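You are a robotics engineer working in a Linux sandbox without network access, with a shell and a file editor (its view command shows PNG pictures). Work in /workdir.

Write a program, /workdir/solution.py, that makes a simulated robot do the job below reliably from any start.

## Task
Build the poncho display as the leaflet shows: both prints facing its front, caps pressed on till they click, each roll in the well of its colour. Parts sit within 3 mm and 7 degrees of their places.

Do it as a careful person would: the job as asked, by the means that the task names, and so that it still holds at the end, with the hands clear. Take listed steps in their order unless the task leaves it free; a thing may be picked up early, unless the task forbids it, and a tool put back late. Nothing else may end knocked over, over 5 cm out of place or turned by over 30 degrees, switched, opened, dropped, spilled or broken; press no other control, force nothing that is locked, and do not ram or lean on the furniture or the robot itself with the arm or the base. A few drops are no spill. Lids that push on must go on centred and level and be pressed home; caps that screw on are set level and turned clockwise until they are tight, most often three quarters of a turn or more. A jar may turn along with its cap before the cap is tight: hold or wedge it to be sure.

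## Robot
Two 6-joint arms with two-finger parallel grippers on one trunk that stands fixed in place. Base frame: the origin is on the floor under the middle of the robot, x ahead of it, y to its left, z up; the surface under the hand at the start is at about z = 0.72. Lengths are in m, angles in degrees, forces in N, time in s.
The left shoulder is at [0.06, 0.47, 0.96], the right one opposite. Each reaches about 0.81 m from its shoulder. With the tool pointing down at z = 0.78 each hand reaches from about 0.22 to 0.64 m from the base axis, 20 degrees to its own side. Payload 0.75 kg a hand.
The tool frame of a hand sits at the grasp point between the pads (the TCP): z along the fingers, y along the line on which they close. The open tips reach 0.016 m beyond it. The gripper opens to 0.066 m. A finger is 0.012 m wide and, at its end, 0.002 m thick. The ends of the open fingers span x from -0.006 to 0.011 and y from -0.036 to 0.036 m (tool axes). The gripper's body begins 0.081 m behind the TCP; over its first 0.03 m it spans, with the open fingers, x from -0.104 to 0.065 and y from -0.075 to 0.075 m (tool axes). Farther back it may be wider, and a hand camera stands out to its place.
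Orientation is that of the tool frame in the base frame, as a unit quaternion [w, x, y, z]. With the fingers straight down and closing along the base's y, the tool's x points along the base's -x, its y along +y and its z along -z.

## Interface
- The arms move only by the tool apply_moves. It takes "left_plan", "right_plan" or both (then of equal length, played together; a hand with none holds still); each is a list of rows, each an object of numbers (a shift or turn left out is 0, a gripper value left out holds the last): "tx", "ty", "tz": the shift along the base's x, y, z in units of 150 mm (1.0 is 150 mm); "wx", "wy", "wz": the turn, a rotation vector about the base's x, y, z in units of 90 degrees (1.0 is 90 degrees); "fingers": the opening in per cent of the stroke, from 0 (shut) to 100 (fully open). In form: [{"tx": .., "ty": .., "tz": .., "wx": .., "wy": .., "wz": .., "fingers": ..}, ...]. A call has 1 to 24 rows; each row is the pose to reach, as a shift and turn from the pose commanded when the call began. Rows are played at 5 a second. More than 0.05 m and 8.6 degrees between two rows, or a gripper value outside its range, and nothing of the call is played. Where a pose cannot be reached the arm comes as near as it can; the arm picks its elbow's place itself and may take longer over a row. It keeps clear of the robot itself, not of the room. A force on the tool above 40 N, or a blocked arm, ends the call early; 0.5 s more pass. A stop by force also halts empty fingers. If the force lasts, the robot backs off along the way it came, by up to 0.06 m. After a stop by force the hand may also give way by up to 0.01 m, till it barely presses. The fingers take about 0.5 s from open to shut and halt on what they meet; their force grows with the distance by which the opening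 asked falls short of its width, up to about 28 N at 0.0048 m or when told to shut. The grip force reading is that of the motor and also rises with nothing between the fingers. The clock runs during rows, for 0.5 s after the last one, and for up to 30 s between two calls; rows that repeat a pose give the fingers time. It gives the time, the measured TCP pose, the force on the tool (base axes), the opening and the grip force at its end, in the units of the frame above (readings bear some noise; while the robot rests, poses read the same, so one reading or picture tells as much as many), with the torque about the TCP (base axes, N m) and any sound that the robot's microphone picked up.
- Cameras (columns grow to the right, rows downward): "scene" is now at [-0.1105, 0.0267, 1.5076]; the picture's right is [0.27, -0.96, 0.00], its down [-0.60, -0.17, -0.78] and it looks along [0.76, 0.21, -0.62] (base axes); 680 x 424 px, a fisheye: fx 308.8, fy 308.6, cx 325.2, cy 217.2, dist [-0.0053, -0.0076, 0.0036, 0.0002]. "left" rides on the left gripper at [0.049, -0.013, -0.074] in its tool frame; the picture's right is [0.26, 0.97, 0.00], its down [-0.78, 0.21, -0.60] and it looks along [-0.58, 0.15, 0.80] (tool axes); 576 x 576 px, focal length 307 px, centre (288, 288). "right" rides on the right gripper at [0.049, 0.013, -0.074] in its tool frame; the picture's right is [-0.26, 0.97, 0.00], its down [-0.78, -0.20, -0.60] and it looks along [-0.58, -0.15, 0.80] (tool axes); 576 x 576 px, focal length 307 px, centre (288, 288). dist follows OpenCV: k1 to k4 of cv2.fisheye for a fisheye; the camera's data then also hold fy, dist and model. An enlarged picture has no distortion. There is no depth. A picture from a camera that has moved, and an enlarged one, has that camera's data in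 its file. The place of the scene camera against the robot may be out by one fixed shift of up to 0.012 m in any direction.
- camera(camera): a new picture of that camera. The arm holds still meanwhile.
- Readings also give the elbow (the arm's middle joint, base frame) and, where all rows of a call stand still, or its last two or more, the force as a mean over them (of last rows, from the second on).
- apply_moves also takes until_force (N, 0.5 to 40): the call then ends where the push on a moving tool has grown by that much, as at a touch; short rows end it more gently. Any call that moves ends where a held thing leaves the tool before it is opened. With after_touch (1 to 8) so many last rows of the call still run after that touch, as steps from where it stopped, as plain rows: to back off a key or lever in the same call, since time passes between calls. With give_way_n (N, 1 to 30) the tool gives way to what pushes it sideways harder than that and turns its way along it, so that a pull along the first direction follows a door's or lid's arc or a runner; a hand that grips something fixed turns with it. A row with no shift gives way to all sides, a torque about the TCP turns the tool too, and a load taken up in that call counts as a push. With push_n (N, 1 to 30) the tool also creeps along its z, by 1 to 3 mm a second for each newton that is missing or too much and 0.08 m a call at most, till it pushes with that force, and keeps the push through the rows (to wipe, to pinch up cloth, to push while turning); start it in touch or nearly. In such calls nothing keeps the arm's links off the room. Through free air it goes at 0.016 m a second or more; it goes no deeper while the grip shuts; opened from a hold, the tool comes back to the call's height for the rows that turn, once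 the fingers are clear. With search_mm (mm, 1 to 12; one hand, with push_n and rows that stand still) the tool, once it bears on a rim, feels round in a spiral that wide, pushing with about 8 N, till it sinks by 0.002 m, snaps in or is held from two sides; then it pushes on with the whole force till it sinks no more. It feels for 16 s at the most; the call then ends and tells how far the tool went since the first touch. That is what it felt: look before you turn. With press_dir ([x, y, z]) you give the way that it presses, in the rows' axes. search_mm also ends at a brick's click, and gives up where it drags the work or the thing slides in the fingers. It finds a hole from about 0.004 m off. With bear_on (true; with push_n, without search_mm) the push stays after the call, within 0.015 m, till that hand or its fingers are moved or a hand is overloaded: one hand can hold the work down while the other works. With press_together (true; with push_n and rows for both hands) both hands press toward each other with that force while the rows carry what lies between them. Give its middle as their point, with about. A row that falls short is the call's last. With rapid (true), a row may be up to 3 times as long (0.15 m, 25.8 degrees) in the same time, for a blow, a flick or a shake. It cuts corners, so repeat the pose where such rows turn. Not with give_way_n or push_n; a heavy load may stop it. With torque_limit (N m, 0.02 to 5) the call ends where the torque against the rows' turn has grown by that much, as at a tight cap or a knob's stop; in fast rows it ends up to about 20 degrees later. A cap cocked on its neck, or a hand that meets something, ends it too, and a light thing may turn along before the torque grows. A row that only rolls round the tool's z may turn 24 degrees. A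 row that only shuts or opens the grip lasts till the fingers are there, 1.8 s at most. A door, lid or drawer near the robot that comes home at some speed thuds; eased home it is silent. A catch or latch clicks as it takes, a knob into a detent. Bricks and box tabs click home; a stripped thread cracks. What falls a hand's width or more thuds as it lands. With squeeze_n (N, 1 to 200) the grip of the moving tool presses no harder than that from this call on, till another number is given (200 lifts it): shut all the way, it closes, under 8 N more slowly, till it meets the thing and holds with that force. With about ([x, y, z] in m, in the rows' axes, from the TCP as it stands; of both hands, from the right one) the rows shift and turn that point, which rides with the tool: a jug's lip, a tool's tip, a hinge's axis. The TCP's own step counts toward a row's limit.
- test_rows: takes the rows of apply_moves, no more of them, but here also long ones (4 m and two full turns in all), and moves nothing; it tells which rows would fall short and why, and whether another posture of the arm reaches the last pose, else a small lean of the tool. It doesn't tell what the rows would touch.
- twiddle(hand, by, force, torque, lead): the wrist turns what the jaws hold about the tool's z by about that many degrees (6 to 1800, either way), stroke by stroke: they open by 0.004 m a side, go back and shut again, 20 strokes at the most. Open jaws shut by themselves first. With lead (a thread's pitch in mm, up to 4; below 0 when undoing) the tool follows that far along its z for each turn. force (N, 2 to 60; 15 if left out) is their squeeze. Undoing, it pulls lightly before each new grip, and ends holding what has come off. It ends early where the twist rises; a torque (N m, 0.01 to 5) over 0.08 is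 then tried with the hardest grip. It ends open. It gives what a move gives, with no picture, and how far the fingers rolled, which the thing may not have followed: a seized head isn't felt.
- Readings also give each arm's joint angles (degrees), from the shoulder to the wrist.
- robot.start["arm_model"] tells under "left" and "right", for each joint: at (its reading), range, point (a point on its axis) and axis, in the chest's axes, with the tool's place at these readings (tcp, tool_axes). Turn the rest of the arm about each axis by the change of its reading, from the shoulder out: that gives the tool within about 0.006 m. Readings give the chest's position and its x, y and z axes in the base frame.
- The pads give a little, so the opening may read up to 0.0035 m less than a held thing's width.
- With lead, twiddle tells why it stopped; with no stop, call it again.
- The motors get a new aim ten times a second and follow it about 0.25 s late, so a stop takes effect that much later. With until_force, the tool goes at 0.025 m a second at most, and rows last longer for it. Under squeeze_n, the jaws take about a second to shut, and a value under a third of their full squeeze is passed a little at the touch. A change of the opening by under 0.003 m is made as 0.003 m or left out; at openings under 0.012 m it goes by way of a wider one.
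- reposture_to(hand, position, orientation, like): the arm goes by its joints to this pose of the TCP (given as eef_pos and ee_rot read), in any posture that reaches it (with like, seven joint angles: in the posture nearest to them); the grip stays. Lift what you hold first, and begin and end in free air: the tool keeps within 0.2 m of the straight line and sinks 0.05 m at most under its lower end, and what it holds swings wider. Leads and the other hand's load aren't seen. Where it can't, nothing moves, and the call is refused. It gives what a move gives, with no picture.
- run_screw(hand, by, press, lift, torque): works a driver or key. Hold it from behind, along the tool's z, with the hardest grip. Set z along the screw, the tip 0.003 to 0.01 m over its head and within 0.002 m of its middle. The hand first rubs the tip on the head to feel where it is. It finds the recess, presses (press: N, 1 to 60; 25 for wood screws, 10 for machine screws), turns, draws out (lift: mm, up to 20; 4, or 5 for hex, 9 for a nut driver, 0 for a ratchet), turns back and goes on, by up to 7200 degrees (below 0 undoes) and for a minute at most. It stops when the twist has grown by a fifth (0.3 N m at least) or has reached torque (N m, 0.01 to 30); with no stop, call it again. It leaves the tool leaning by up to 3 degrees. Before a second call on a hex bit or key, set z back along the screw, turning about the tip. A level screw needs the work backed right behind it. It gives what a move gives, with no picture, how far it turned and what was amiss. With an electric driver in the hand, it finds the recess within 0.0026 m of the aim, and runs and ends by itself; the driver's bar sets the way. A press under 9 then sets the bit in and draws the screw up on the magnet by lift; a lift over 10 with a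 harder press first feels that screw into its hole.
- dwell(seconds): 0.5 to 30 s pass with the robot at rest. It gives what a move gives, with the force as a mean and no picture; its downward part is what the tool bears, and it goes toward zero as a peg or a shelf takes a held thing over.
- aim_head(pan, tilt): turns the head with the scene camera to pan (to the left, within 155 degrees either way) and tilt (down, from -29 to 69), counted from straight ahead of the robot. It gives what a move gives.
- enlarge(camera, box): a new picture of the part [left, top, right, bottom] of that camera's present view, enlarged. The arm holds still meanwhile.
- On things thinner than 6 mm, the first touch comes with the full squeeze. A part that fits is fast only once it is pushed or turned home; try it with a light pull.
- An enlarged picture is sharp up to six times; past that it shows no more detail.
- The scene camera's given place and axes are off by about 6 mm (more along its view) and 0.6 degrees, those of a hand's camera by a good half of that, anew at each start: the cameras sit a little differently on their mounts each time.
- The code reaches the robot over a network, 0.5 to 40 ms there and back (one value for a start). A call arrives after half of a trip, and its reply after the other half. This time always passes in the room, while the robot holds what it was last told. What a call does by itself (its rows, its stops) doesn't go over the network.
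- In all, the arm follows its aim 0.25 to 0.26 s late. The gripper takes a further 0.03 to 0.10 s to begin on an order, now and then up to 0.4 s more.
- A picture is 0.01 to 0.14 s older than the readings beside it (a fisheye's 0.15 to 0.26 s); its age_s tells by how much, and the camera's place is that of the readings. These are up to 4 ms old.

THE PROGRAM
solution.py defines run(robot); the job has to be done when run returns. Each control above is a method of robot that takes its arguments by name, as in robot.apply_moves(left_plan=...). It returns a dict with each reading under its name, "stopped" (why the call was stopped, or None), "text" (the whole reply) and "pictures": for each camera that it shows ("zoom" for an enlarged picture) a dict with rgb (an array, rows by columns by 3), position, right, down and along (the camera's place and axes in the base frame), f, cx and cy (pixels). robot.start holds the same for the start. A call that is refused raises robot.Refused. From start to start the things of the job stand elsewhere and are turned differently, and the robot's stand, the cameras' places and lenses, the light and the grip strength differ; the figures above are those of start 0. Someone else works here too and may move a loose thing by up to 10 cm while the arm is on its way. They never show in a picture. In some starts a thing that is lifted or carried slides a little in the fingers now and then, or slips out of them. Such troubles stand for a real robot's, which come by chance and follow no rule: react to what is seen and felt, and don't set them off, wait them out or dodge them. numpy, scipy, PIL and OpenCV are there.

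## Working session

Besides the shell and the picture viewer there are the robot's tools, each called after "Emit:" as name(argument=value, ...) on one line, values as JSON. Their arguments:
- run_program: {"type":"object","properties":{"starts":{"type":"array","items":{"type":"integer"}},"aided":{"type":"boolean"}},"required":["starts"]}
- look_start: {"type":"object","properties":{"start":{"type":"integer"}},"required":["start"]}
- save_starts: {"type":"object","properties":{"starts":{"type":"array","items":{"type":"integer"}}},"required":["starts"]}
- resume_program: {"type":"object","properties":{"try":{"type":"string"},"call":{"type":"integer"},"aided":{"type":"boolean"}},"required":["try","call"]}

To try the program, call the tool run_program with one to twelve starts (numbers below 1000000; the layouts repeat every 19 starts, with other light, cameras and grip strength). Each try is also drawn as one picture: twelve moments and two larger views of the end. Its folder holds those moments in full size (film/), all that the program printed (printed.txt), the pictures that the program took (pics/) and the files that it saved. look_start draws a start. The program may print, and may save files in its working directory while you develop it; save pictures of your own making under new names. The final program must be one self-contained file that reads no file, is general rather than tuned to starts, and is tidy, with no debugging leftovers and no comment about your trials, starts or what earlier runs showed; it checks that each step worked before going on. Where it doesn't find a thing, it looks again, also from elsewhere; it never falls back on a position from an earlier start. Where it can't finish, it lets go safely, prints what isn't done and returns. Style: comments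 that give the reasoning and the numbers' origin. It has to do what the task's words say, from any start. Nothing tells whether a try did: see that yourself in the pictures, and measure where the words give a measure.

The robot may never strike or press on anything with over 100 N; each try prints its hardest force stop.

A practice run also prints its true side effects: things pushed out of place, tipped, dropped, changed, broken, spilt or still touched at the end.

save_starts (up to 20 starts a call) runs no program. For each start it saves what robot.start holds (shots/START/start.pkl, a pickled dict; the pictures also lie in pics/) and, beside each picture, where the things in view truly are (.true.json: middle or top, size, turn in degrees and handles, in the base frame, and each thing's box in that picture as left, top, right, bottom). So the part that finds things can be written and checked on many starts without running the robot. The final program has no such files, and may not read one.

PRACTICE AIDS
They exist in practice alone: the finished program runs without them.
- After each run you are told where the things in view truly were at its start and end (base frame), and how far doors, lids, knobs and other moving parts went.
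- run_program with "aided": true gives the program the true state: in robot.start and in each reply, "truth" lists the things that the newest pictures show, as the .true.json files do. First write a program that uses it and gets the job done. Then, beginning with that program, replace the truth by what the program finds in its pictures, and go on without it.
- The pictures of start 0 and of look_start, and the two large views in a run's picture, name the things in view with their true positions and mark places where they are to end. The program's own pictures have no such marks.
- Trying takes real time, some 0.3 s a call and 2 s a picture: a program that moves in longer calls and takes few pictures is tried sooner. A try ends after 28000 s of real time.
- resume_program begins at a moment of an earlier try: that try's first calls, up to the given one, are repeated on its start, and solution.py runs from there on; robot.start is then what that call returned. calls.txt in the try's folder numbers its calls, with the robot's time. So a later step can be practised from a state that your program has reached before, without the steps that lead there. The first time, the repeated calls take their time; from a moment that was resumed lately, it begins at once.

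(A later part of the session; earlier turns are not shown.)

Emit:
run_program(starts=[228,231,232,235,239,240,242,244,245,246,249,253])

```text
start 228: the program ran to its end; ended at 1045 s after 621 calls; force stops 0; side effects: none; picture: runs/024_start228/film.png
truly, at the start (base frame, m): display plinth middle [0.493, 0.007, 0.749], turned 82.0 degrees; display sign middle [0.453, -0.233, 0.797], turned 179.0 degrees; shelf strip middle [0.335, -0.012, 0.749], turned -91.0 degrees; grooved post middle [0.527, -0.314, 0.812], turned 179.0 degrees; grooved post middle [0.442, -0.313, 0.812], turned 179.0 degrees; red poncho roll middle [0.353, 0.228, 0.776], turned -91.0 degrees; orange poncho roll middle [0.533, 0.226, 0.776], turned -91.0 degrees; yellow poncho roll middle [0.443, 0.227, 0.776], turned -91.0 degrees; green poncho roll middle [0.355, 0.318, 0.776], turned -91.0 degrees; blue poncho roll middle [0.535, 0.316, 0.776], turned -91.0 degrees; purple poncho roll middle [0.445, 0.317, 0.776], turned -91.0 degrees; drop cap middle [0.347, -0.297, 0.746], turned 89.0 degrees; drop cap middle [0.363, -0.356, 0.746], turned 109.0 degrees; grey parts board middle [0.45, -0.013, 0.733], turned -91.0 degrees
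truly, at the end (base frame, m): display plinth middle [0.446, 0.002, 0.749], turned 89.0 degrees; display sign middle [0.397, 0.003, 0.837], turned 89.0 degrees; shelf strip middle [0.505, 0.0, 0.777], turned 89.0 degrees; grooved post middle [0.395, -0.138, 0.832], turned 89.0 degrees; grooved post middle [0.399, 0.142, 0.832], turned -91.0 degrees; red poncho roll middle [0.457, -0.124, 0.796], turned 14.0 degrees; orange poncho roll middle [0.457, -0.073, 0.796], turned 179.0 degrees; yellow poncho roll middle [0.459, -0.023, 0.796], turned -2.0 degrees; green poncho roll middle [0.46, 0.025, 0.796], turned 122.0 degrees; blue poncho roll middle [0.459, 0.075, 0.796], turned -121.0 degrees; purple poncho roll middle [0.461, 0.126, 0.796], turned -106.0 degrees; drop cap middle [0.399, 0.144, 0.924], turned 60.0 degrees; drop cap middle [0.395, -0.14, 0.925], turned 56.0 degrees
fit_cap: the cap is not where it should be
The display is built.

start 231: the program ran to its end; ended at 981 s after 580 calls; force stops 0; side effects: none; picture: runs/024_start231/film.png
truly, at the start (base frame, m): display plinth middle [0.487, 0.055, 0.749], turned 75.0 degrees; display sign middle [0.452, -0.18, 0.797], turned 178.0 degrees; shelf strip middle [0.339, 0.044, 0.749], turned -92.0 degrees; grooved post middle [0.525, -0.263, 0.812], turned 178.0 degrees; grooved post middle [0.44, -0.26, 0.812], turned 178.0 degrees; red poncho roll middle [0.362, 0.283, 0.776], turned -92.0 degrees; orange poncho roll middle [0.542, 0.277, 0.776], turned -92.0 degrees; yellow poncho roll middle [0.452, 0.28, 0.776], turned -92.0 degrees; green poncho roll middle [0.365, 0.373, 0.776], turned -92.0 degrees; blue poncho roll middle [0.545, 0.367, 0.776], turned -92.0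 degrees; purple poncho roll middle [0.455, 0.37, 0.776], turned -92.0 degrees; drop cap middle [0.365, -0.217, 0.746], turned -81.0 degrees; drop cap middle [0.343, -0.312, 0.746], turned 88.0 degrees; grey parts board middle [0.454, 0.04, 0.733], turned -92.0 degrees
truly, at the end (base frame, m): display plinth middle [0.447, 0.021, 0.749], turned 89.0 degrees; display sign middle [0.398, 0.022, 0.837], turned 89.0 degrees; shelf strip middle [0.506, 0.021, 0.777], turned 89.0 degrees; grooved post middle [0.395, -0.118, 0.832], turned 89.0 degrees; grooved post middle [0.4, 0.162, 0.832], turned -91.0 degrees; red poncho roll middle [0.457, -0.103, 0.796], turned -18.0 degrees; orange poncho roll middle [0.458, -0.053, 0.796], turned 11.0 degrees; yellow poncho roll middle [0.46, -0.005, 0.796], turned -48.0 degrees; green poncho roll middle [0.459, 0.045, 0.796], turned 102.0 degrees; blue poncho roll middle [0.461, 0.096, 0.796], turned -123.0 degrees; purple poncho roll middle [0.463, 0.146, 0.796], turned -108.0 degrees; drop cap middle [0.4, 0.164, 0.924], turned -82.0 degrees; drop cap middle [0.395, -0.12, 0.925], turned 12.0 degrees
The display is built.

start 232: the program ran to its end; ended at 1095 s after 663 calls; force stops 0; side effects: none; picture: runs/024_start232/film.png
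truly, at the start (base frame, m): display plinth middle [0.543, -0.042, 0.749], turned -90.0 degrees; display sign middle [0.499, -0.262, 0.797], turned -180.0 degrees; shelf strip middle [0.378, -0.043, 0.749], turned -90.0 degrees; grooved post middle [0.575, -0.342, 0.812], turned -180.0 degrees; grooved post middle [0.49, -0.342, 0.812], turned -180.0 degrees; red poncho roll middle [0.392, 0.197, 0.776], turned -90.0 degrees; orange poncho roll middle [0.572, 0.198, 0.776], turned -90.0 degrees; yellow poncho roll middle [0.482, 0.198, 0.776], turned -90.0 degrees; green poncho roll middle [0.391, 0.287, 0.776], turned -90.0 degrees; blue poncho roll middle [0.571, 0.288, 0.776], turned -90.0 degrees; purple poncho roll middle [0.481, 0.288, 0.776], turned -90.0 degrees; drop cap middle [0.394, -0.327, 0.746], turned 90.0 degrees; drop cap middle [0.395, -0.397, 0.746], turned 90.0 degrees; grey parts board middle [0.493, -0.042, 0.733], turned -90.0 degrees
truly, at the end (base frame, m): display plinth middle [0.49, -0.01, 0.749], turned -89.0 degrees; display sign middle [0.541, -0.01, 0.837], turned -89.0 degrees; shelf strip middle [0.433, -0.011, 0.777], turned -89.0 degrees; grooved post middle [0.543, -0.149, 0.832], turned 91.0 degrees; grooved post middle [0.539, 0.13, 0.832], turned -89.0 degrees; red poncho roll middle [0.477, 0.114, 0.796], turned -43.0 degrees; orange poncho roll middle [0.478, 0.064, 0.796], turned -73.0 degrees; yellow poncho roll middle [0.479, 0.014, 0.796], turned -58.0 degrees; green poncho roll middle [0.48, -0.036, 0.796], turned 2.0 degrees; blue poncho roll middle [0.48, -0.086, 0.796], turned -73.0 degrees; purple poncho roll middle [0.482, -0.136, 0.796], turned -97.0 degrees; drop cap middle [0.539, 0.132, 0.925], turned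 -104.0 degrees; drop cap middle [0.543, -0.151, 0.924], turned -75.0 degrees
place_plinth: stopped in row 1 (right hand): the arm was blocked (hand on something outside); the commanded pose is now the measured one
fit_post: the post is not where it should be
fit_post: the post is not where it should be
fit_post: the post is not where it should be
The display is built.

start 235: the program ran to its end; ended at 856 s after 522 calls; force stops 0; side effects: none; picture: runs/024_start235/film.png
truly, at the start (base frame, m): display plinth middle [0.486, 0.116, 0.749], turned -60.0 degrees; display sign middle [0.444, -0.127, 0.797], turned 180.0 degrees; shelf strip middle [0.325, 0.093, 0.749], turned -90.0 degrees; grooved post middle [0.519, -0.208, 0.812], turned 180.0 degrees; grooved post middle [0.434, -0.207, 0.812], turned 180.0 degrees; red poncho roll middle [0.341, 0.333, 0.776], turned -90.0 degrees; orange poncho roll middle [0.521, 0.332, 0.776], turned -90.0 degrees; yellow poncho roll middle [0.431, 0.333, 0.776], turned -90.0 degrees; green poncho roll middle [0.341, 0.423, 0.776], turned -90.0 degrees; blue poncho roll middle [0.521, 0.422, 0.776], turned -90.0 degrees; purple poncho roll middle [0.431, 0.423, 0.776], turned -90.0 degrees; drop cap middle [0.347, -0.164, 0.746], turned 73.0 degrees; drop cap middle [0.338, -0.262, 0.746], turned 90.0 degrees; grey parts board middle [0.44, 0.093, 0.733], turned -90.0 degrees
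truly, at the end (base frame, m): display plinth middle [0.439, 0.072, 0.749], turned -87.0 degrees; display sign middle [0.489, 0.076, 0.837], turned -87.0 degrees; shelf strip middle [0.382, 0.069, 0.777], turned -87.0 degrees; grooved post middle [0.482, 0.215, 0.832], turned -87.0 degrees; grooved post middle [0.495, -0.066, 0.832], turned 93.0 degrees; red poncho roll middle [0.421, 0.197, 0.796], turned 123.0 degrees; orange poncho roll middle [0.424, 0.146, 0.796], turned -58.0 degrees; yellow poncho roll middle [0.426, 0.096, 0.796], turned -42.0 degrees; green poncho roll middle [0.428, 0.046, 0.796], turned 2.0 degrees; blue poncho roll middle [0.431, -0.004, 0.796], turned 2.0 degrees; purple poncho roll middle [0.434, -0.054, 0.796], turned -27.0 degrees; drop cap middle [0.482, 0.217, 0.925], turned 61.0 degrees; drop cap middle [0.495, -0.067, 0.925], turned -102.0 degrees
The display is built.

start 239: the program ran to its end; ended at 1050 s after 631 calls; force stops 0; side effects: none; picture: runs/024_start239/film.png
truly, at the start (base frame, m): display plinth middle [0.479, 0.024, 0.749], turned 73.0 degrees; display sign middle [0.453, -0.218, 0.797], turned 179.0 degrees; shelf strip middle [0.335, 0.003, 0.749], turned -91.0 degrees; grooved post middle [0.528, -0.299, 0.812], turned 179.0 degrees; grooved post middle [0.443, -0.298, 0.812], turned 179.0 degrees; red poncho roll middle [0.353, 0.243, 0.776], turned -91.0 degrees; orange poncho roll middle [0.533, 0.241, 0.776], turned -91.0 degrees; yellow poncho roll middle [0.443, 0.242, 0.776], turned -91.0 degrees; green poncho roll middle [0.353, 0.333, 0.776], turned -91.0 degrees; blue poncho roll middle [0.533, 0.331, 0.776], turned -91.0 degrees; purple poncho roll middle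 [0.443, 0.332, 0.776], turned -91.0 degrees; drop cap middle [0.35, -0.256, 0.746], turned 104.0 degrees; drop cap middle [0.347, -0.352, 0.746], turned 89.0 degrees; grey parts board middle [0.45, 0.002, 0.733], turned -91.0 degrees; poncho display leaflet middle [0.774, -0.101, 0.853], turned -87.0 degrees
truly, at the end (base frame, m): display plinth middle [0.444, -0.004, 0.749], turned 88.0 degrees; display sign middle [0.395, -0.003, 0.837], turned 88.0 degrees; shelf strip middle [0.503, -0.006, 0.777], turned 88.0 degrees; grooved post middle [0.391, -0.143, 0.832], turned 88.0 degrees; grooved post middle [0.399, 0.137, 0.832], turned -92.0 degrees; red poncho roll middle [0.453, -0.13, 0.796], turned -62.0 degrees; orange poncho roll middle [0.454, -0.079, 0.796], turned 178.0 degrees; yellow poncho roll middle [0.456, -0.028, 0.796], turned -16.0 degrees; green poncho roll middle [0.458, 0.02, 0.796], turned 119.0 degrees; blue poncho roll middle [0.458, 0.071, 0.796], turned -124.0 degrees; purple poncho roll middle [0.461, 0.121, 0.796], turned -107.0 degrees; drop cap middle [0.399, 0.139, 0.925], turned 71.0 degrees; drop cap middle [0.391, -0.145, 0.924], turned 27.0 degrees
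fit_sign: the sign has slid in the fingers
fit_cap: the cap is not where it should be
The display is built.

start 240: the program ran to its end; ended at 834 s after 489 calls; force stops 0; side effects: none; picture: runs/024_start240/film.png
truly, at the start (base frame, m): display plinth middle [0.548, -0.009, 0.749], turned -88.0 degrees; display sign middle [0.45, -0.272, 0.797], turned -179.0 degrees; shelf strip middle [0.327, -0.053, 0.749], turned -89.0 degrees; grooved post middle [0.526, -0.351, 0.812], turned -179.0 degrees; grooved post middle [0.441, -0.352, 0.812], turned -179.0 degrees; red poncho roll middle [0.339, 0.187, 0.776], turned -89.0 degrees; orange poncho roll middle [0.519, 0.189, 0.776], turned -89.0 degrees; yellow poncho roll middle [0.429, 0.188, 0.776], turned -89.0 degrees; green poncho roll middle [0.337, 0.277, 0.776], turned -89.0 degrees; blue poncho roll middle [0.517, 0.279, 0.776], turned -89.0 degrees; purple poncho roll middle [0.427, 0.278, 0.776], turned -89.0 degrees; drop cap middle [0.329, -0.341, 0.746], turned -7.0 degrees; drop cap middle [0.347, -0.408, 0.746], turned 91.0 degrees; grey parts board middle [0.442, -0.052, 0.733], turned -89.0 degrees
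truly, at the end (base frame, m): display plinth middle [0.437, -0.02, 0.749], turned -90.0 degrees; display sign middle [0.487, -0.019, 0.837], turned -90.0 degrees; shelf strip middle [0.38, -0.019, 0.777], turned -90.0 degrees; grooved post middle [0.487, 0.12, 0.832], turned -90.0 degrees; grooved post middle [0.488, -0.159, 0.832], turned 90.0 degrees; red poncho roll middle [0.425, 0.104, 0.796], turned -30.0 degrees; orange poncho roll middle [0.426, 0.055, 0.796], turned -75.0 degrees; yellow poncho roll middle [0.426, 0.004, 0.796], turned -45.0 degrees; green poncho roll middle [0.426, -0.046, 0.796], turned 16.0 degrees; blue poncho roll middle [0.426, -0.096, 0.796], turned -48.0 degrees; purple poncho roll middle [0.427, -0.146, 0.796], turned -45.0 degrees; drop cap middle [0.487, 0.122, 0.924], turned 134.0 degrees; drop cap middle [0.488, -0.161, 0.924], turned 30.0 degrees
The display is built.

start 242: the program ran to its end; ended at 1073 s after 653 calls; force stops 0; side effects: none; picture: runs/024_start242/film.png
truly, at the start (base frame, m): display plinth middle [0.567, 0.033, 0.749], turned 70.0 degrees; display sign middle [0.509, -0.172, 0.797], turned -180.0 degrees; shelf strip middle [0.389, 0.048, 0.749], turned -90.0 degrees; grooved post middle [0.584, -0.252, 0.812], turned -180.0 degrees; grooved post middle [0.499, -0.252, 0.812], turned -180.0 degrees; red poncho roll middle [0.403, 0.288, 0.776], turned -90.0 degrees; orange poncho roll middle [0.583, 0.288, 0.776], turned -90.0 degrees; yellow poncho roll middle [0.493, 0.288, 0.776], turned -90.0 degrees; green poncho roll middle [0.403, 0.378, 0.776], turned -90.0 degrees; blue poncho roll middle [0.583, 0.378, 0.776], turned -90.0 degrees; purple poncho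 roll middle [0.493, 0.378, 0.776], turned -90.0 degrees; drop cap middle [0.39, -0.221, 0.746], turned -77.0 degrees; drop cap middle [0.39, -0.287, 0.746], turned -46.0 degrees; grey parts board middle [0.504, 0.048, 0.733], turned -90.0 degrees
truly, at the end (base frame, m): display plinth middle [0.499, 0.031, 0.749], turned 91.0 degrees; display sign middle [0.449, 0.03, 0.837], turned 91.0 degrees; shelf strip middle [0.557, 0.033, 0.777], turned 91.0 degrees; grooved post middle [0.45, -0.109, 0.832], turned 91.0 degrees; grooved post middle [0.447, 0.17, 0.832], turned -89.0 degrees; red poncho roll middle [0.513, -0.093, 0.796], turned -147.0 degrees; orange poncho roll middle [0.512, -0.043, 0.796], turned -75.0 degrees; yellow poncho roll middle [0.51, 0.006, 0.796], turned -119.0 degrees; green poncho roll middle [0.509, 0.057, 0.796], turned 121.0 degrees; blue poncho roll middle [0.511, 0.105, 0.796], turned -119.0 degrees; purple poncho roll middle [0.509, 0.156, 0.796], turned 121.0 degrees; drop cap middle [0.447, 0.173, 0.925], turned 14.0 degrees; drop cap middle [0.451, -0.111, 0.925], turned 136.0 degrees
The display is built.

start 244: the program ran to its end; ended at 838 s after 500 calls; force stops 0; side effects: none; picture: runs/024_start244/film.png
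truly, at the start (base frame, m): display plinth middle [0.504, 0.016, 0.749], turned -92.0 degrees; display sign middle [0.452, -0.202, 0.797], turned 178.0 degrees; shelf strip middle [0.339, 0.022, 0.749], turned -92.0 degrees; grooved post middle [0.524, -0.285, 0.812], turned 178.0 degrees; grooved post middle [0.439, -0.282, 0.812], turned 178.0 degrees; red poncho roll middle [0.363, 0.261, 0.776], turned -92.0 degrees; orange poncho roll middle [0.543, 0.255, 0.776], turned -92.0 degrees; yellow poncho roll middle [0.453, 0.258, 0.776], turned -92.0 degrees; green poncho roll middle [0.366, 0.351, 0.776], turned -92.0 degrees; blue poncho roll middle [0.546, 0.345, 0.776], turned -92.0 degrees; purple poncho roll middle [0.456, 0.348, 0.776], turned -92.0 degrees; drop cap middle [0.345, -0.264, 0.746], turned 88.0 degrees; drop cap middle [0.342, -0.334, 0.746], turned 88.0 degrees; grey parts board middle [0.454, 0.018, 0.733], turned -92.0 degrees
truly, at the end (base frame, m): display plinth middle [0.451, 0.005, 0.749], turned -92.0 degrees; display sign middle [0.501, 0.004, 0.837], turned -92.0 degrees; shelf strip middle [0.394, 0.006, 0.777], turned -92.0 degrees; grooved post middle [0.506, 0.143, 0.832], turned -92.0 degrees; grooved post middle [0.496, -0.137, 0.832], turned 88.0 degrees; red poncho roll middle [0.444, 0.13, 0.796], turned -34.0 degrees; orange poncho roll middle [0.443, 0.079, 0.796], turned -34.0 degrees; yellow poncho roll middle [0.441, 0.029, 0.796], turned -34.0 degrees; green poncho roll middle [0.439, -0.02, 0.796], turned -4.0 degrees; blue poncho roll middle [0.437, -0.071, 0.796], turned -65.0 degrees; purple poncho roll middle [0.435, -0.121, 0.796], turned -19.0 degrees; drop cap middle [0.506, 0.145, 0.924], turned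 85.0 degrees; drop cap middle [0.496, -0.139, 0.924], turned -3.0 degrees
fit_cap: stopped in row 4 (left hand): the held thing left the tool; the commanded pose is now the measured one
The display is built.

start 245: the program ran to its end; ended at 953 s after 548 calls; force stops 0; side effects: none; picture: runs/024_start245/film.png
truly, at the start (base frame, m): display plinth middle [0.489, -0.006, 0.749], turned 109.0 degrees; display sign middle [0.395, -0.22, 0.797], turned 179.0 degrees; shelf strip middle [0.277, 0.001, 0.749], turned -91.0 degrees; grooved post middle [0.469, -0.301, 0.812], turned 179.0 degrees; grooved post middle [0.384, -0.3, 0.812], turned 179.0 degrees; red poncho roll middle [0.295, 0.241, 0.776], turned -91.0 degrees; orange poncho roll middle [0.475, 0.239, 0.776], turned -91.0 degrees; yellow poncho roll middle [0.385, 0.24, 0.776], turned -91.0 degrees; green poncho roll middle [0.295, 0.331, 0.776], turned -91.0 degrees; blue poncho roll middle [0.475, 0.329, 0.776], turned -91.0 degrees; purple poncho roll middle [0.385, 0.33, 0.776], turned -91.0 degrees; drop cap middle [0.289, -0.253, 0.746], turned -174.0 degrees; drop cap middle [0.269, -0.353, 0.746], turned 30.0 degrees; grey parts board middle [0.392, 0.0, 0.733], turned -91.0 degrees
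truly, at the end (base frame, m): display plinth middle [0.432, -0.006, 0.749], turned 91.0 degrees; display sign middle [0.383, -0.007, 0.837], turned 91.0 degrees; shelf strip middle [0.491, -0.005, 0.777], turned 91.0 degrees; grooved post middle [0.384, -0.147, 0.832], turned 91.0 degrees; grooved post middle [0.381, 0.133, 0.832], turned -90.0 degrees; red poncho roll middle [0.446, -0.131, 0.796], turned -30.0 degrees; orange poncho roll middle [0.445, -0.08, 0.796], turned 74.0 degrees; yellow poncho roll middle [0.445, -0.03, 0.796], turned 74.0 degrees; green poncho roll middle [0.444, 0.018, 0.796], turned -120.0 degrees; blue poncho roll middle [0.443, 0.069, 0.796], turned -90.0 degrees; purple poncho roll middle [0.443, 0.118, 0.796], turned -74.0 degrees; drop cap middle [0.38, 0.135, 0.925], turned -114.0 degrees; drop cap middle [0.384, -0.148, 0.925], turned 137.0 degrees
place_plinth: stopped in row 2 (right hand): the arm was blocked (hand on something outside); the commanded pose is now the measured one
The display is built.

start 246: the program ran to its end; ended at 941 s after 569 calls; force stops 0; side effects: none; picture: runs/024_start246/film.png
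truly, at the start (base frame, m): display plinth middle [0.599, -0.077, 0.749], turned -94.0 degrees; display sign middle [0.493, -0.33, 0.797], turned -180.0 degrees; shelf strip middle [0.373, -0.11, 0.749], turned -90.0 degrees; grooved post middle [0.568, -0.41, 0.812], turned -180.0 degrees; grooved post middle [0.483, -0.41, 0.812], turned -180.0 degrees; red poncho roll middle [0.388, 0.13, 0.776], turned -90.0 degrees; orange poncho roll middle [0.568, 0.13, 0.776], turned -90.0 degrees; yellow poncho roll middle [0.478, 0.13, 0.776], turned -90.0 degrees; green poncho roll middle [0.388, 0.22, 0.776], turned -90.0 degrees; blue poncho roll middle [0.568, 0.22, 0.776], turned -90.0 degrees; purple poncho roll middle [0.478, 0.22, 0.776], turned -90.0 degrees; drop cap middle [0.388, -0.395, 0.746], turned 90.0 degrees; drop cap middle [0.386, -0.454, 0.746], turned 89.0 degrees; grey parts board middle [0.488, -0.11, 0.733], turned -90.0 degrees
truly, at the end (base frame, m): display plinth middle [0.482, -0.072, 0.749], turned -90.0 degrees; display sign middle [0.532, -0.072, 0.837], turned -90.0 degrees; shelf strip middle [0.424, -0.071, 0.777], turned -90.0 degrees; grooved post middle [0.532, 0.068, 0.832], turned -91.0 degrees; grooved post middle [0.532, -0.212, 0.832], turned 90.0 degrees; red poncho roll middle [0.471, 0.052, 0.796], turned -61.0 degrees; orange poncho roll middle [0.471, 0.002, 0.796], turned -75.0 degrees; yellow poncho roll middle [0.471, -0.047, 0.796], turned -45.0 degrees; green poncho roll middle [0.471, -0.098, 0.796], turned 15.0 degrees; blue poncho roll middle [0.471, -0.146, 0.796], turned -89.0 degrees; purple poncho roll middle [0.47, -0.196, 0.796], turned -76.0 degrees; drop cap middle [0.532, 0.07, 0.924], turned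 59.0 degrees; drop cap middle [0.532, -0.214, 0.924], turned 44.0 degrees
The display is built.

start 249: the program ran to its end; ended at 954 s after 535 calls; force stops 0; side effects: none; picture: runs/024_start249/film.png
truly, at the start (base frame, m): display plinth middle [0.456, 0.043, 0.749], turned 84.0 degrees; display sign middle [0.4, -0.208, 0.797], turned 179.0 degrees; shelf strip middle [0.283, 0.014, 0.749], turned -91.0 degrees; grooved post middle [0.474, -0.288, 0.812], turned 179.0 degrees; grooved post middle [0.389, -0.287, 0.812], turned 179.0 degrees; red poncho roll middle [0.301, 0.254, 0.776], turned -91.0 degrees; orange poncho roll middle [0.481, 0.251, 0.776], turned -91.0 degrees; yellow poncho roll middle [0.391, 0.253, 0.776], turned -91.0 degrees; green poncho roll middle [0.302, 0.344, 0.776], turned -91.0 degrees; blue poncho roll middle [0.482, 0.341, 0.776], turned -91.0 degrees; purple poncho roll middle [0.392, 0.343, 0.776], turned -91.0 degrees; drop cap middle [0.307, -0.269, 0.746], turned -47.0 degrees; drop cap middle [0.293, -0.341, 0.746], turned 89.0 degrees; grey parts board middle [0.398, 0.012, 0.733], turned -91.0 degrees
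truly, at the end (base frame, m): display plinth middle [0.416, -0.019, 0.749], turned 94.0 degrees; display sign middle [0.366, -0.023, 0.837], turned 94.0 degrees; shelf strip middle [0.474, -0.014, 0.777], turned 94.0 degrees; grooved post middle [0.377, -0.163, 0.832], turned 94.0 degrees; grooved post middle [0.355, 0.116, 0.832], turned -86.0 degrees; red poncho roll middle [0.438, -0.142, 0.796], turned 64.0 degrees; orange poncho roll middle [0.433, -0.093, 0.796], turned 79.0 degrees; yellow poncho roll middle [0.429, -0.043, 0.796], turned 78.0 degrees; green poncho roll middle [0.425, 0.007, 0.796], turned 93.0 degrees; blue poncho roll middle [0.422, 0.056, 0.796], turned -102.0 degrees; purple poncho roll middle [0.419, 0.105, 0.796], turned -71.0 degrees; drop cap middle [0.355, 0.118, 0.924], turned -74.0 degrees; drop cap middle [0.377, -0.165, 0.925], turned -163.0 degrees
fit_roll: the right hand stopped 13 mm short
The display is built.

start 253: the program ran to its end; ended at 924 s after 515 calls; force stops 0; side effects: none; picture: runs/024_start253/film.png
truly, at the start (base frame, m): display plinth middle [0.496, 0.037, 0.749], turned 104.0 degrees; display sign middle [0.405, -0.21, 0.797], turned -180.0 degrees; shelf strip middle [0.285, 0.01, 0.749], turned -90.0 degrees; grooved post middle [0.48, -0.29, 0.812], turned -180.0 degrees; grooved post middle [0.395, -0.29, 0.812], turned -180.0 degrees; red poncho roll middle [0.3, 0.25, 0.776], turned -90.0 degrees; orange poncho roll middle [0.48, 0.25, 0.776], turned -90.0 degrees; yellow poncho roll middle [0.39, 0.25, 0.776], turned -90.0 degrees; green poncho roll middle [0.3, 0.34, 0.776], turned -90.0 degrees; blue poncho roll middle [0.48, 0.34, 0.776], turned -90.0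 degrees; purple poncho roll middle [0.39, 0.34, 0.776], turned -90.0 degrees; drop cap middle [0.3, -0.275, 0.746], turned 90.0 degrees; drop cap middle [0.3, -0.345, 0.746], turned 90.0 degrees; grey parts board middle [0.4, 0.01, 0.733], turned -90.0 degrees; poncho display leaflet middle [0.745, 0.035, 0.853], turned -87.0 degrees
truly, at the end (base frame, m): display plinth middle [0.437, -0.009, 0.749], turned 90.0 degrees; display sign middle [0.387, -0.008, 0.837], turned 90.0 degrees; shelf strip middle [0.495, -0.009, 0.777], turned 90.0 degrees; grooved post middle [0.388, -0.149, 0.832], turned 90.0 degrees; grooved post middle [0.386, 0.131, 0.832], turned -90.0 degrees; red poncho roll middle [0.45, -0.133, 0.796], turned -29.0 degrees; orange poncho roll middle [0.45, -0.083, 0.796], turned -59.0 degrees; yellow poncho roll middle [0.449, -0.033, 0.796], turned -89.0 degrees; green poncho roll middle [0.448, 0.015, 0.796], turned 77.0 degrees; blue poncho roll middle [0.449, 0.066, 0.796], turned 61.0 degrees; purple poncho roll middle [0.449, 0.115, 0.796], turned -74.0 degrees; drop cap middle [0.386, 0.133, 0.924], turned 48.0 degrees; drop cap middle [0.388, -0.151, 0.925], turned -73.0 degrees
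The display is built.
```

```bash
cd /workdir; ls runs/024_start232 runs/024_start232/film; ls runs/024_start232/pics | wc -l; for r in 232 245; do echo == $r; grep -n -i "block" runs/024_start$r/calls.txt | cut -c1-260; done; sed -n 1,12p runs/024_start232/calls.txt | cut -c1-200; sed -n '/def slide_plinth/,$p' src/h_handling.py
```

```text
runs/024_start232:
calls.txt
film
film.png
pics
printed.txt
solution.py

runs/024_start232/film:
00_0s.png
01_35s.png
02_85s.png
03_125s.png
04_176s.png
05_259s.png
06_362s.png
07_510s.png
08_707s.png
09_827s.png
10_972s.png
11_1095s.png
572
== 232
== 245
1 1.9 s reposture_to
2 3.4 s reposture_to
3 4.7 s aim_head
4 4.7 s camera
5 4.7 s enlarge
6 6.0 s enlarge
7 7.8 s enlarge
8 11.2 s enlarge
9 16.7 s enlarge
10 18.8 s enlarge
11 19.3 s enlarge
12 19.7 s enlarge
    def slide_plinth(self, goal):
        """Draws the plinth over the board with fingertips in its wells; it is too heavy to lift."""
        plinth, (goal, hooks), tools = self.scene.plinth, self.planner.hooks(goal), {}
        for arm, (well, hook) in hooks.items():
            self.travel(arm, arm.joints_for(shift(*(plinth.world() @ well)[:3, 3]) @ hook @ shift(z=-BACK)), 0,
                        alone=not tools)
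            around = carry(plinth.world() @ well, lattice(both(0.06), both(0.06), [0]))
            self.locate([plinth], self.views_of(arm, around))
            tools[arm] = shift(*(plinth.world() @ well)[:3, 3]) @ hook
            arm.glide([tools[arm]], 0.3)
        # The fingers have play in the wells, so a first pull ends up to a centimetre short.
        for _ in range(2):
            way = max(apart(plinth.world() @ well, goal @ well)[0] for well, _ in hooks.values())
            if way > 0.008:
                tools = self.pull(tools, {arm: well for arm, (well, _) in hooks.items()}, goal, way)
        for arm in hooks:
            out = arm.tool.world() @ shift(z=-0.035)
            arm.glide([out, shift(z=0.03) @ out], 0.3, free=False)
        self.check(plinth)

    def pull(self, tools, wells, goal, way):
        """The hands advance by turns, a centimetre at a time, and pull harder while they lag."""
        plinth, forces = self.scene.plinth, dict.fromkeys(wells, np.zeros(3))
        start, share, lags = plinth.world(), 0.0, dict.fromkeys(wells, 0.0)
        for _ in range(int(way / 0.01) + 14):
            share = min(1.0, share + 0.01 / way * (max(lags.values()) < 0.012))
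            frame = between(start, goal, share)
            plinth.put(frame, in_axes_of(frame, spread((9, 9, 0.3), (0.2, 0.2, 3.5))))
            aims = {arm: shift(*((frame - start) @ well)[:3, 3]) @ tools[arm] for arm, well in wells.items()}
            for arm in wells:
                lags[arm], forces[arm] = arm.haul(aims[arm], forces[arm])
            if share == 1 and max(lags.values()) < 0.003:
                break
        for arm in wells:
            arm.run([arm.joints.true()] * 2)
        self.check(plinth)
        return {arm: shift(*(arm.tool.world() - aims[arm])[:2, 3]) @ aims[arm] for arm in wells}
```

```bash
cd /workdir; cat src/e_arm.py; sed -n 1,110p src/h_handling.py
```

```text
# ---------------------------------------------------------------------------- moving an arm

# What the joint offsets do not explain of a tool's pose; it changes with the posture.
WANDER = spread(0.5, 0.1)
# Of each joint's drive in N m/rad, from how far it gives under a known load.
STIFFNESS = np.array([43, 200, 170, 10, 42, 10])
# A joint comes to rest short of its command: it sags under the arm's weight, and its friction
# grows with that load. The figures are a fit to the lag of the joints at rest, in degrees.
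WEIGHTS = (0.83, 1.53, 0.49)        # for each metre of lever of the elbow, the wrist and the tool
SAG = np.array([0, 1, 0.72, 4.5, 2.3, 14])
FRICTION = np.array([0.14, 0.15, 0.08, 0.14, 0.19, 0.13])
LOAD_FRICTION = np.array([0, 0.57, 0.57, 0, 0, 0])
# Drawn in and high up, where an arm hides nothing of the board from the head.
PARKED = np.radians([15, -30, 112, 0, 90, 0])


def camera_pose(picture):
    u, _, v = np.linalg.svd(np.column_stack([picture['right'], picture['down'], picture['along']]))
    return pose(u @ v, picture['position'])


def lead(hand, joints, sense, push):
    """How far a command has to lead joints that turn in some sense, to exert a wrench as well."""
    frames, rates = links(hand, joints), jacobian(hand, joints)
    masses = frames[2], frames[4], frames[5] @ shift(-0.021)
    load = sum(wrench(frame[:3, 3], (0, 0, -weight)) @ rates * (np.arange(6) < bearers)
               for frame, weight, bearers in zip(masses, WEIGHTS, (2, 3, 6)))
    return np.radians(sense * (FRICTION + LOAD_FRICTION * np.abs(load)) - SAG * load) + push @ rates / STIFFNESS


def duration(hand, path):
    """Rows that each leg of a joint path takes at full speed, well within a row's limits."""
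    tools = tool_at(hand, path)
    distance, angle = apart(tools[:-1], tools[1:])
    return np.max([distance / 0.04, angle / (7 * DEG), np.abs(np.diff(path, axis=0)).max(1) / (9 * DEG)], 0)


def resampled(hand, path, steps):
    """A joint path cut up anew; steps(total) gives the cuts, counted in rows at full speed."""
    fine = np.vstack([np.linspace(a, b, 12, endpoint=False) for a, b in itertools.pairwise(path)] + [path[-1]])
    clock = np.r_[0, np.cumsum(duration(hand, fine) + 1e-9)]
    cuts = steps(clock[-1])
    return np.column_stack([np.interp(cuts, clock, joint) for joint in fine.T])


def eased(total, speed):
    """Cuts that start gently and end slowly, so that the joints stop where their leads say."""
    cuts, step = [0.0], 0.15
    while cuts[-1] < total:
        step = min(speed, 2 * step, 0.45 * (total - cuts[-1]) + 0.02)
        cuts.append(min(total, cuts[-1] + step))
    return np.array(cuts[1:])


class Arm:
    def __init__(self, robot, belief, hand, team):
        self.robot, self.hand, self.team = robot, hand, team
        self.joints = Joints(belief, hand)
        self.tool = Frame(belief, np.eye(4), WANDER, self.joints)
        self.command, self.sense, self.width, self.heard = None, np.zeros(6), STROKE, ''
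        self.note(robot.start)
        # The task puts a hand camera's error at a good half of 6 mm and 0.6 degrees.
        self.lens = robot.start['pictures'][hand]
        self.eye = Frame(belief, inverse(self.joints.world()) @ camera_pose(self.lens), spread(3, 0.35), self.tool)

    def note(self, reply):
        """Takes the readings; the tool's pose has finer digits than the joints and sharpens them."""
        joints = np.radians(np.delete(reply[self.hand + '_joint angles'], 2))
        w, x, y, z = reply[self.hand + '_ee_rot']
        read = pose(Rotation.from_quat([x, y, z, w]).as_matrix(), reply[self.hand + '_eef_pos'])
        tool = tool_at(self.hand, joints)
        scale = 1 / np.r_[[0.08 * MM] * 3, [0.04 * DEG] * 3]
        rates = scale[:, None] * (adjoint(inverse(tool)) @ jacobian(self.hand, joints))
        joints += np.linalg.solve(rates.T @ rates + np.eye(6) / (0.03 * DEG) ** 2,
                                  rates.T @ (scale * untwist(inverse(tool) @ read)))
        kept = np.exp(-np.abs(joints - self.joints.reading).max() / (25 * DEG))
        self.tool.local = twist(kept * untwist(self.tool.local))
        self.tool.belief.loosen(self.tool, (1 - kept ** 2) * WANDER, kept)
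        self.joints.reading, self.width = joints, reply[self.hand + '_grip_width']
        self.heard += ' '.join(row for row in reply['text'].splitlines() if row.startswith('heard'))

    def solids(self, wider=0.0):
        frames = links(self.hand, self.joints.true())
        return ([solid.at(self.tool.world()) for solid in fingers(self.width + wider) + HOUSING]
                + [UPPER_SOLID.at(frames[1]), FORE_SOLID.at(frames[3])])

    def joints_for(self, tools):
        return joints_for(self.hand, tools @ inverse(self.tool.local))[0]

    def reset(self, joints):
        """Goes to a posture by the robot's own means, which makes the commanded pose known."""
        command = tool_at(self.hand, joints + lead(self.hand, joints, 0, np.zeros(6)))
        x, y, z, w = Rotation.from_matrix(command[:3, :3]).as_quat()
        self.command = tool_at(self.hand, self.joints.reading)
        self.note(self.robot.reposture_to(
            hand=self.hand, position=command[:3, 3].tolist(), orientation=[w, x, y, z],
            like=np.insert(np.degrees(joints), 2, 0).tolist()))
        self.command, self.sense = command, np.zeros(6)

    def halt(self, reply, reason):
        """A stop drops the commands of both arms, and rows count from those: so both get new ones."""
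        for arm in self.team:
            arm.note(reply)
            with suppress(self.robot.Refused):
                arm.reset(arm.joints.reading)
        raise Trouble(reason)

    def play(self, commands, opening=None):
        """Sends commanded tool poses as rows, with more between them where they lie far apart."""
        poses = [self.command]
        for command in commands:
            distance, angle = apart(poses[-1], command)
            count = int(max(distance / 0.049, angle / (8.4 * DEG))) + 1
            poses += list(between(poses[-1], command, np.arange(1, count + 1) / count))
        for chunk in np.array_split(np.array(poses[1:]), (len(poses) + 22) // 24):
            shifts = (chunk[:, :3, 3] - self.command[:3, 3]) / 0.15
            turns = untwist(chunk @ inverse(self.command))[:, 3:] / (90 * DEG)
            rows = [dict(zip(('tx', 'ty', 'tz', 'wx', 'wy', 'wz'), row)) for row in np.c_[shifts, turns].tolist()]
            if opening is not None:
                rows[0]['fingers'] = float(np.clip(100 * opening / STROKE, 0, 100))
            reply = self.robot.apply_moves(**{self.hand + '_plan': rows})
            if reply['stopped']:
                self.halt(reply, reply['stopped'])
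            self.note(reply)
            self.command = chunk[-1]
        return reply

    def grip(self, opening):
        self.play([self.command] * 2, opening)

    def run(self, rows, opening=None, forces=None):
        """Goes through true joint positions, one a row, the tool exerting a force in each."""
        commands, anchor = [], self.joints.true()
        for row, force in zip(rows, np.zeros((len(rows), 3)) if forces is None else forces):
            moved = np.abs(row - anchor) > 0.04 * DEG
            self.sense, anchor = np.where(moved, np.sign(row - anchor), self.sense), np.where(moved, row, anchor)
            push = wrench(tool_at(self.hand, row)[:3, 3], force)
            commands.append(row - self.joints.offset + lead(self.hand, row, self.sense, push))
        return self.play(tool_at(self.hand, np.array(commands + commands[-1:])), opening)

    def follow(self, path, speed=1.0, opening=None, free=True):
        """Runs smoothly along a joint path. In free air it ends within a few millimetres."""
        rows = resampled(self.hand, np.vstack([self.joints.true(), path]), lambda total: eased(total, speed))
        reply = self.run(rows, opening)
        distance, angle = apart(tool_at(self.hand, rows[-1]), self.joints.world())
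        if free and (distance > 0.011 or angle > 3 * DEG):
            self.halt(reply, f'the {self.hand} hand stopped {distance / MM:.0f} mm short')

    def path_through(self, tools):
        """The joints for tool poses that lie close together and near the present one."""
        path = self.joints_for(np.array([self.tool.world(), *tools]))
        if (np.abs(np.diff(path, axis=0)) > 35 * DEG).any() or (path < LOWEST).any() or (path > HIGHEST).any():
            raise Trouble(f'the {self.hand} wrist cannot follow a straight move')
        return path[1:]

    def glide(self, tools, speed=0.5, opening=None, free=True):
        """Moves the tool along straight lines through some poses."""
        poses = [self.tool.world()]
        for tool in tools:
            distance, angle = apart(poses[-1], tool)
            count = int(max(distance / 0.015, angle / (5 * DEG))) + 1
            poses += list(between(poses[-1], tool, np.arange(1, count + 1) / count))
        self.follow(self.path_through(poses[1:]), speed, opening, free)

    def haul(self, tool, force):
        """Steps toward a pose with a level force; gives the lag, and the force for the next step."""
        goal = self.joints_for(tool)
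        self.run([goal], forces=[force])
        lag = (tool - self.tool.world())[:2, 3]
        rates = (adjoint(shift(*-tool[:3, 3])) @ jacobian(self.hand, goal))[:2]
        force = force + np.r_[0.6 * np.linalg.solve(rates / STIFFNESS @ rates.T, lag), 0]
        # Some 5 N a hand move the plinth; much more would only mean that it has met something.
        return np.linalg.norm(lag), force * 12 / max(np.linalg.norm(force), 12)


# -------------------------------------------------------------------------------- handling

# In the tool's frame: the jaws centre and align a part, but not along their pads, where it may
# also creep later on, or slide so far that only a search finds it again.
GRIPPED = spread((2.5, 0.8, 2.5), (1.2, 3, 1.2))
CREPT = 0.1 * GRIPPED
SLID = spread((3, 0.3, 3), (0.4, 3, 0.4))
# In the base's axes: since it was last seen a part may have been nudged over the board, or have
# wobbled in its hole. A floor fixes the height of a part that has just been let go, and a hole
# all but that, as the part may have stopped short of its seat.
NUDGED = spread((2, 2, 0), (0, 0, 1.5))
WOBBLED = spread(0.2, 0.5)
SET_DOWN = spread((1.5, 1.5, 0.4), (0.7, 0.7, 2.5))
IN_HOLE = spread((0.7, 0.7, 3), 1.2)
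NEARBY = lattice(both(0.02), both(0.02), both(0.012))


def holds(arm, part):
    """Whether shut jaws still hold a part; a round one is narrower once it has slid toward the tips."""
    return arm.width > min(0.5 * part.shape.width, part.shape.width - 0.004)


def seen_from(local, doubt):
    """A covariance given in the tool's frame, in that of a held part."""
    into = adjoint(inverse(local))
    return into @ doubt @ into.T


class Handler:
    """Finds the parts, learns the arms' errors, and takes, carries and leaves parts."""

    def __init__(self, robot):
        self.scene = Scene(robot)
        self.planner = Planner(self.scene)

    def held_by(self, arm):
        return next((part for part in self.scene.parts if part.parent is arm.tool), None)

    def holder(self, part):
        return next((arm for arm in self.scene.arms if part.parent is arm.tool), None)

    def travel(self, arm, joints, opening=None, alone=True):
        """Takes an arm through free air, as a rule with the other one out of the way."""
        for other in self.scene.arms:
            if other is not arm and alone:
                self.park(other)
        if opening is not None:
            # The jaws change as the arm sets off, so it first has to leave a place that is too tight for that.
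            here, obstacles = arm.joints.true()[None], self.planner.obstacles(arm)
            new, old = (arm_gaps(arm.hand, here, width, obstacles)[0] for width in (opening, arm.width))
            if new < min(old, 0.012) - 0.002:
                self.park(arm)
        for path, speed in self.planner.route(arm, joints, arm.width if opening is None else opening, self.held_by(arm)):
            arm.follow(path, speed, opening)

    def park(self, arm):
        if np.abs(arm.joints.true() - PARKED).max() > 8 * DEG:
            self.travel(arm, PARKED, alone=False)

    # Keeping track of the parts

    def survey(self):
        """Finds the board, and the parts in their stands."""
        scene = self.scene
        for arm in scene.arms:
            arm.reset(PARKED)
        for leeway, pan in enumerate((0, 10, -10)):
            scene.aim_head(pan)
            scene.first_view = scene.overview(TABLE, leeway=leeway)
            if scene.find(scene.board, scene.first_view, ways_to_stand(BOARD), STANDING,
                          lambda points: np.hypot(points[:, 0] - 0.45, points[:, 1]) < 0.25):
                break
        else:
            raise Trouble('the board is not in view')
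        # The fewer parts are left, the less a colour has to tell them apart.
        for leeway in (0, 0.7, 2):
            missing = [part for part in scene.parts if not part.known]
            wide = missing and scene.overview(scene.board.corners(), leeway=leeway)
            for part in missing:
                scene.find(part, wide, ways_to_stand(part.shape), STANDING, scene.over(scene.board, 0.01))
        board = inverse(scene.deck())
        scene.stands = [solid.at(board @ part.world()) for part in scene.parts if part.known
                        for solid in part.shape.stand]

    def views_of(self, arm, places):
        """Close views of some places, from a hand and from the head."""
        points = (places[:, None] + NEARBY).reshape(-1, 3)
        return [self.scene.view(points, arm), self.scene.view(points)]

    def sight(self, part, views=None, doubt=NUDGED):
        """Measures a part that stands free; gives the evidence that it is still there."""
        views = views or [self.scene.view((part.corners()[:, None] + NEARBY).reshape(-1, 3))]
        return self.scene.confirm(views, part, [(AS_IT_IS, in_axes_of(part.world(), k * doubt)) for k in (1, 16)])

    def check(self, part, views=None, doubt=NUDGED):
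        if self.sight(part, views, doubt) < 0:
            part.lose()
            raise Trouble(f'the {part.name} is not where it should be')

    def audit(self):
        """Looks over all loose things, which someone may have moved, and searches for lost ones."""
        scene = self.scene
        things, wide = [scene.board] + scene.parts, scene.view(TABLE)
        for part in things:
            if part.known and part.parent is None:
                found = scene.fit(wide, part)
                # So wide a view shows fewer of a part's edges.
                if tells(found, part) and found.share < 0.8 * part.shape.sure and self.sight(part) < 0:
```

```bash
cd /workdir; for r in 232 245; do echo == $r; cat runs/024_start$r/printed.txt; grep -n reposture runs/024_start$r/calls.txt | head; done; sed -n 50,135p runs/024_start232/calls.txt | awk '{printf "%s:%s:%s  ", $1,$2,substr($4,1,3)}'; echo; ls runs/024_start232/pics | grep png | sed -n 1,110p | tr '\n' ' '; sed -n '/def hooks/,/^    def [a-z]*(/p' src/g_plan.py; sed -n '/def plinth_places/,/def hooks/p' src/g_plan.py
```

```text
== 232
place_plinth: stopped in row 1 (right hand): the arm was blocked (hand on something outside); the commanded pose is now the measured one
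fit_post: the post is not where it should be
fit_post: the post is not where it should be
fit_post: the post is not where it should be
The display is built.
1:1 1.9 s reposture_to
2:2 3.4 s reposture_to
108:108 150.1 s reposture_to
109:109 150.8 s reposture_to
== 245
place_plinth: stopped in row 2 (right hand): the arm was blocked (hand on something outside); the commanded pose is now the measured one
The display is built.
1:1 1.6 s reposture_to
2:2 3.1 s reposture_to
127:127 158.7 s reposture_to
128:128 159.4 s reposture_to
50:76.4:enl  51:81.0:app  52:85.1:app  53:85.1:enl  54:85.1:enl  55:85.4:enl  56:90.8:app  57:94.8:app  58:98.8:app  59:102.5:app  60:102.5:enl  61:102.5:enl  62:104.9:app  63:109.3:app  64:109.3:enl  65:109.4:enl  66:111.7:app  67:112.6:app  68:113.6:app  69:114.5:app  70:115.4:app  71:116.3:app  72:117.2:app  73:118.2:app  74:119.1:app  75:120.0:app  76:121.0:app  77:121.9:app  78:122.8:app  79:123.7:app  80:124.7:app  81:125.6:app  82:126.5:app  83:127.4:app  84:128.3:app  85:129.3:app  86:130.2:app  87:131.1:app  88:132.0:app  89:133.0:app  90:133.9:app  91:134.8:app  92:135.7:app  93:136.7:app  94:137.6:app  95:138.5:app  96:139.4:app  97:140.3:app  98:141.3:app  99:142.2:app  100:143.1:app  101:144.0:app  102:145.0:app  103:145.9:app  104:146.8:app  105:147.7:app  106:148.7:app  107:149.3:app  108:150.1:rep  109:150.8:rep  110:151.9:app  111:153.9:app  112:155.0:app  113:156.9:app  114:156.9:enl  115:157.8:enl  116:163.0:app  117:166.7:app  118:173.0:app  119:173.0:enl  120:173.0:enl  121:176.0:app  122:177.5:app  123:179.5:app  124:179.5:enl  125:179.5:enl  126:186.7:app  127:186.7:enl  128:186.7:enl  129:190.5:app  130:191.7:app  131:193.8:app  132:193.8:enl  133:193.8:enl  134:196.9:app  135:198.8:app  
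000_left.png 000_right.png 000_scene.png 004_scene.png 005_zoom.png 006_zoom.png 007_zoom.png 008_zoom.png 010_zoom.png 012_zoom.png 013_zoom.png 014_zoom.png 015_zoom.png 016_zoom.png 017_zoom.png 018_zoom.png 020_zoom.png 021_zoom.png 022_zoom.png 024_zoom.png 025_zoom.png 026_zoom.png 027_zoom.png 028_zoom.png 031_zoom.png 032_zoom.png 036_zoom.png 037_zoom.png 039_zoom.png 040_zoom.png 044_zoom.png 045_zoom.png 046_zoom.png 050_zoom.png 051_zoom.png 055_zoom.png 056_zoom.png 059_zoom.png 060_zoom.png 064_zoom.png 065_zoom.png 066_zoom.png 073_zoom.png 074_zoom.png 078_zoom.png 079_zoom.png 135_zoom.png 136_zoom.png 141_zoom.png 142_zoom.png 147_zoom.png 148_zoom.png 151_zoom.png 152_zoom.png 156_zoom.png 157_zoom.png 161_zoom.png 163_zoom.png 164_zoom.png 165_zoom.png 166_zoom.png 167_zoom.png 168_zoom.png 171_zoom.png 172_zoom.png 176_zoom.png 177_zoom.png 180_zoom.png 181_zoom.png 185_zoom.png 186_zoom.png 190_zoom.png 191_zoom.png 195_zoom.png 196_zoom.png 199_zoom.png 201_zoom.png 202_zoom.png 207_zoom.png 208_zoom.png 213_zoom.png 214_zoom.png 218_zoom.png 219_zoom.png 220_zoom.png 225_zoom.png 226_zoom.png 228_zoom.png 229_zoom.png 232_zoom.png 236_zoom.png 237_zoom.png 238_zoom.png 239_zoom.png 240_zoom.png 241_zoom.png 244_zoom.png 245_zoom.png 246_zoom.png 248_zoom.png 250_zoom.png 251_zoom.png 254_zoom.png 258_zoom.png 259_zoom.png 260_zoom.png 261_zoom.png 262_zoom.png 263_zoom.png 264_zoom.png     def hooks(self, goal):
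        """How far toward a goal the plinth can be drawn in one go, and the well and hook of each hand."""
        (left, right), now = self.scene.arms, self.scene.plinth.world()
        wells = sorted((shift(x, y) for x, y, _ in WELLS), key=lambda well: -(now @ well)[1, 3])

        def best(choices, end, shared):
            hooks = [(*self.hook(arm, wells[k], end, shared), arm, wells[k]) for arm, k in choices]
            cost, hook, arm, well = hooks[np.argmin([each[0] + rank for rank, each in enumerate(hooks)])]
            return {arm: (well, hook)} if cost < 12 else {}

        for end in (goal, between(now, goal, 0.5)):
            hooks = best([(left, 0), (left, 1)], end, True) | best([(right, 5), (right, 4)], end, True)
            if len(hooks) == 2:
                return end, hooks
        # One hand alone cannot steer it, so it only brings it 5 cm toward the other's reach.
        end = between(now, goal, min(1, 0.05 / apart(now, goal)[0]))
        hooks = best([(right, 2), (left, 3), (right, 3), (left, 2)], end, False)
        if not hooks:
            raise Trouble('no hand reaches the plinth')
        return end, hooks

    def takes(self, part, holder):
    def plinth_places(self):
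        """Places, square with the board, to which the plinth can be slid; the handiest first."""
        scene, now, board = self.scene, self.scene.plinth.world(), self.scene.deck()
        upright = shift(z=now[2, 3] - BOARD_TOP) @ turn_z(180 * round((yaw_of(now) - yaw_of(board)) / 180))
        offsets = lattice(np.arange(-0.15, 0.151, 0.005), np.arange(-0.095, 0.096, 0.005), [0])
        places, given = board @ shift(*offsets.T) @ upright, []
        loose = [solid for part in scene.parts[1:] if part.known and part.parent is None for solid in part.solids()]
        obstacles = [(solid, 0) for solid in loose + scene.fixtures()]
        margin = min(gaps(now[None], PLINTH.solids, obstacles)[0], 0.006) - 0.002
        for place in sorted(places[gaps(places, PLINTH.solids, obstacles) > 0.013], key=remoteness):
            if (all(apart(place, other)[0] > 0.012 for other in given)
                    and gaps(between(now, place, np.linspace(0, 1, 12)), PLINTH.solids, obstacles).min() > margin):
                given.append(place)
                yield place

    def hook(self, arm, well, goal, shared):
        """The cost and the turn of the tool with which shut fingers best follow a well to the goal."""
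        plinth, leans = self.scene.plinth, np.array(list(itertools.product(range(0, 360, 15), (10, 22, 34, 44), (0, 1))))
        # The pads' middle crosses the rim in the well's middle, with the tips 13 mm below it.
        hooks = attitude(*leans.T) @ shift(-0.0025, 0, 0.013 / np.cos(leans[:, 1] * DEG) - TIP)
        # Where both hands pull, each keeps to its own half of the plinth.
        other_half = [block((0, -3 * well[0, 3]), both(0.3), (0, 0.4))] * shared
        worst, frames = np.zeros(len(hooks)), between(plinth.world(), goal, np.linspace(0, 1, 5))
        with self.scene.belief.supposing():
            for plinth.local in frames:
                obstacles = self.obstacles(but=plinth) + [(solid.at(plinth.local), 0.006) for solid in other_half]
                tools = shift(*(plinth.local @ well)[:3, 3]) @ hooks
                joints, span = joints_for(arm.hand, np.stack([tools, tools @ shift(z=-BACK)]))
                cost = strain(joints, span).max(0)
                open_ = np.isfinite(cost + worst)
                if open_.any():
                    cost[open_] += tightness(arm_gaps(arm.hand, joints[0, open_], 0, obstacles, (), SWEPT))
                worst = np.maximum(worst, cost)
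        costs = worst + (leans[:, 1] / 30) ** 2 + 0.2 * leans[:, 2]
        return costs.min(), hooks[costs.argmin()]

    def hooks(self, goal):
```

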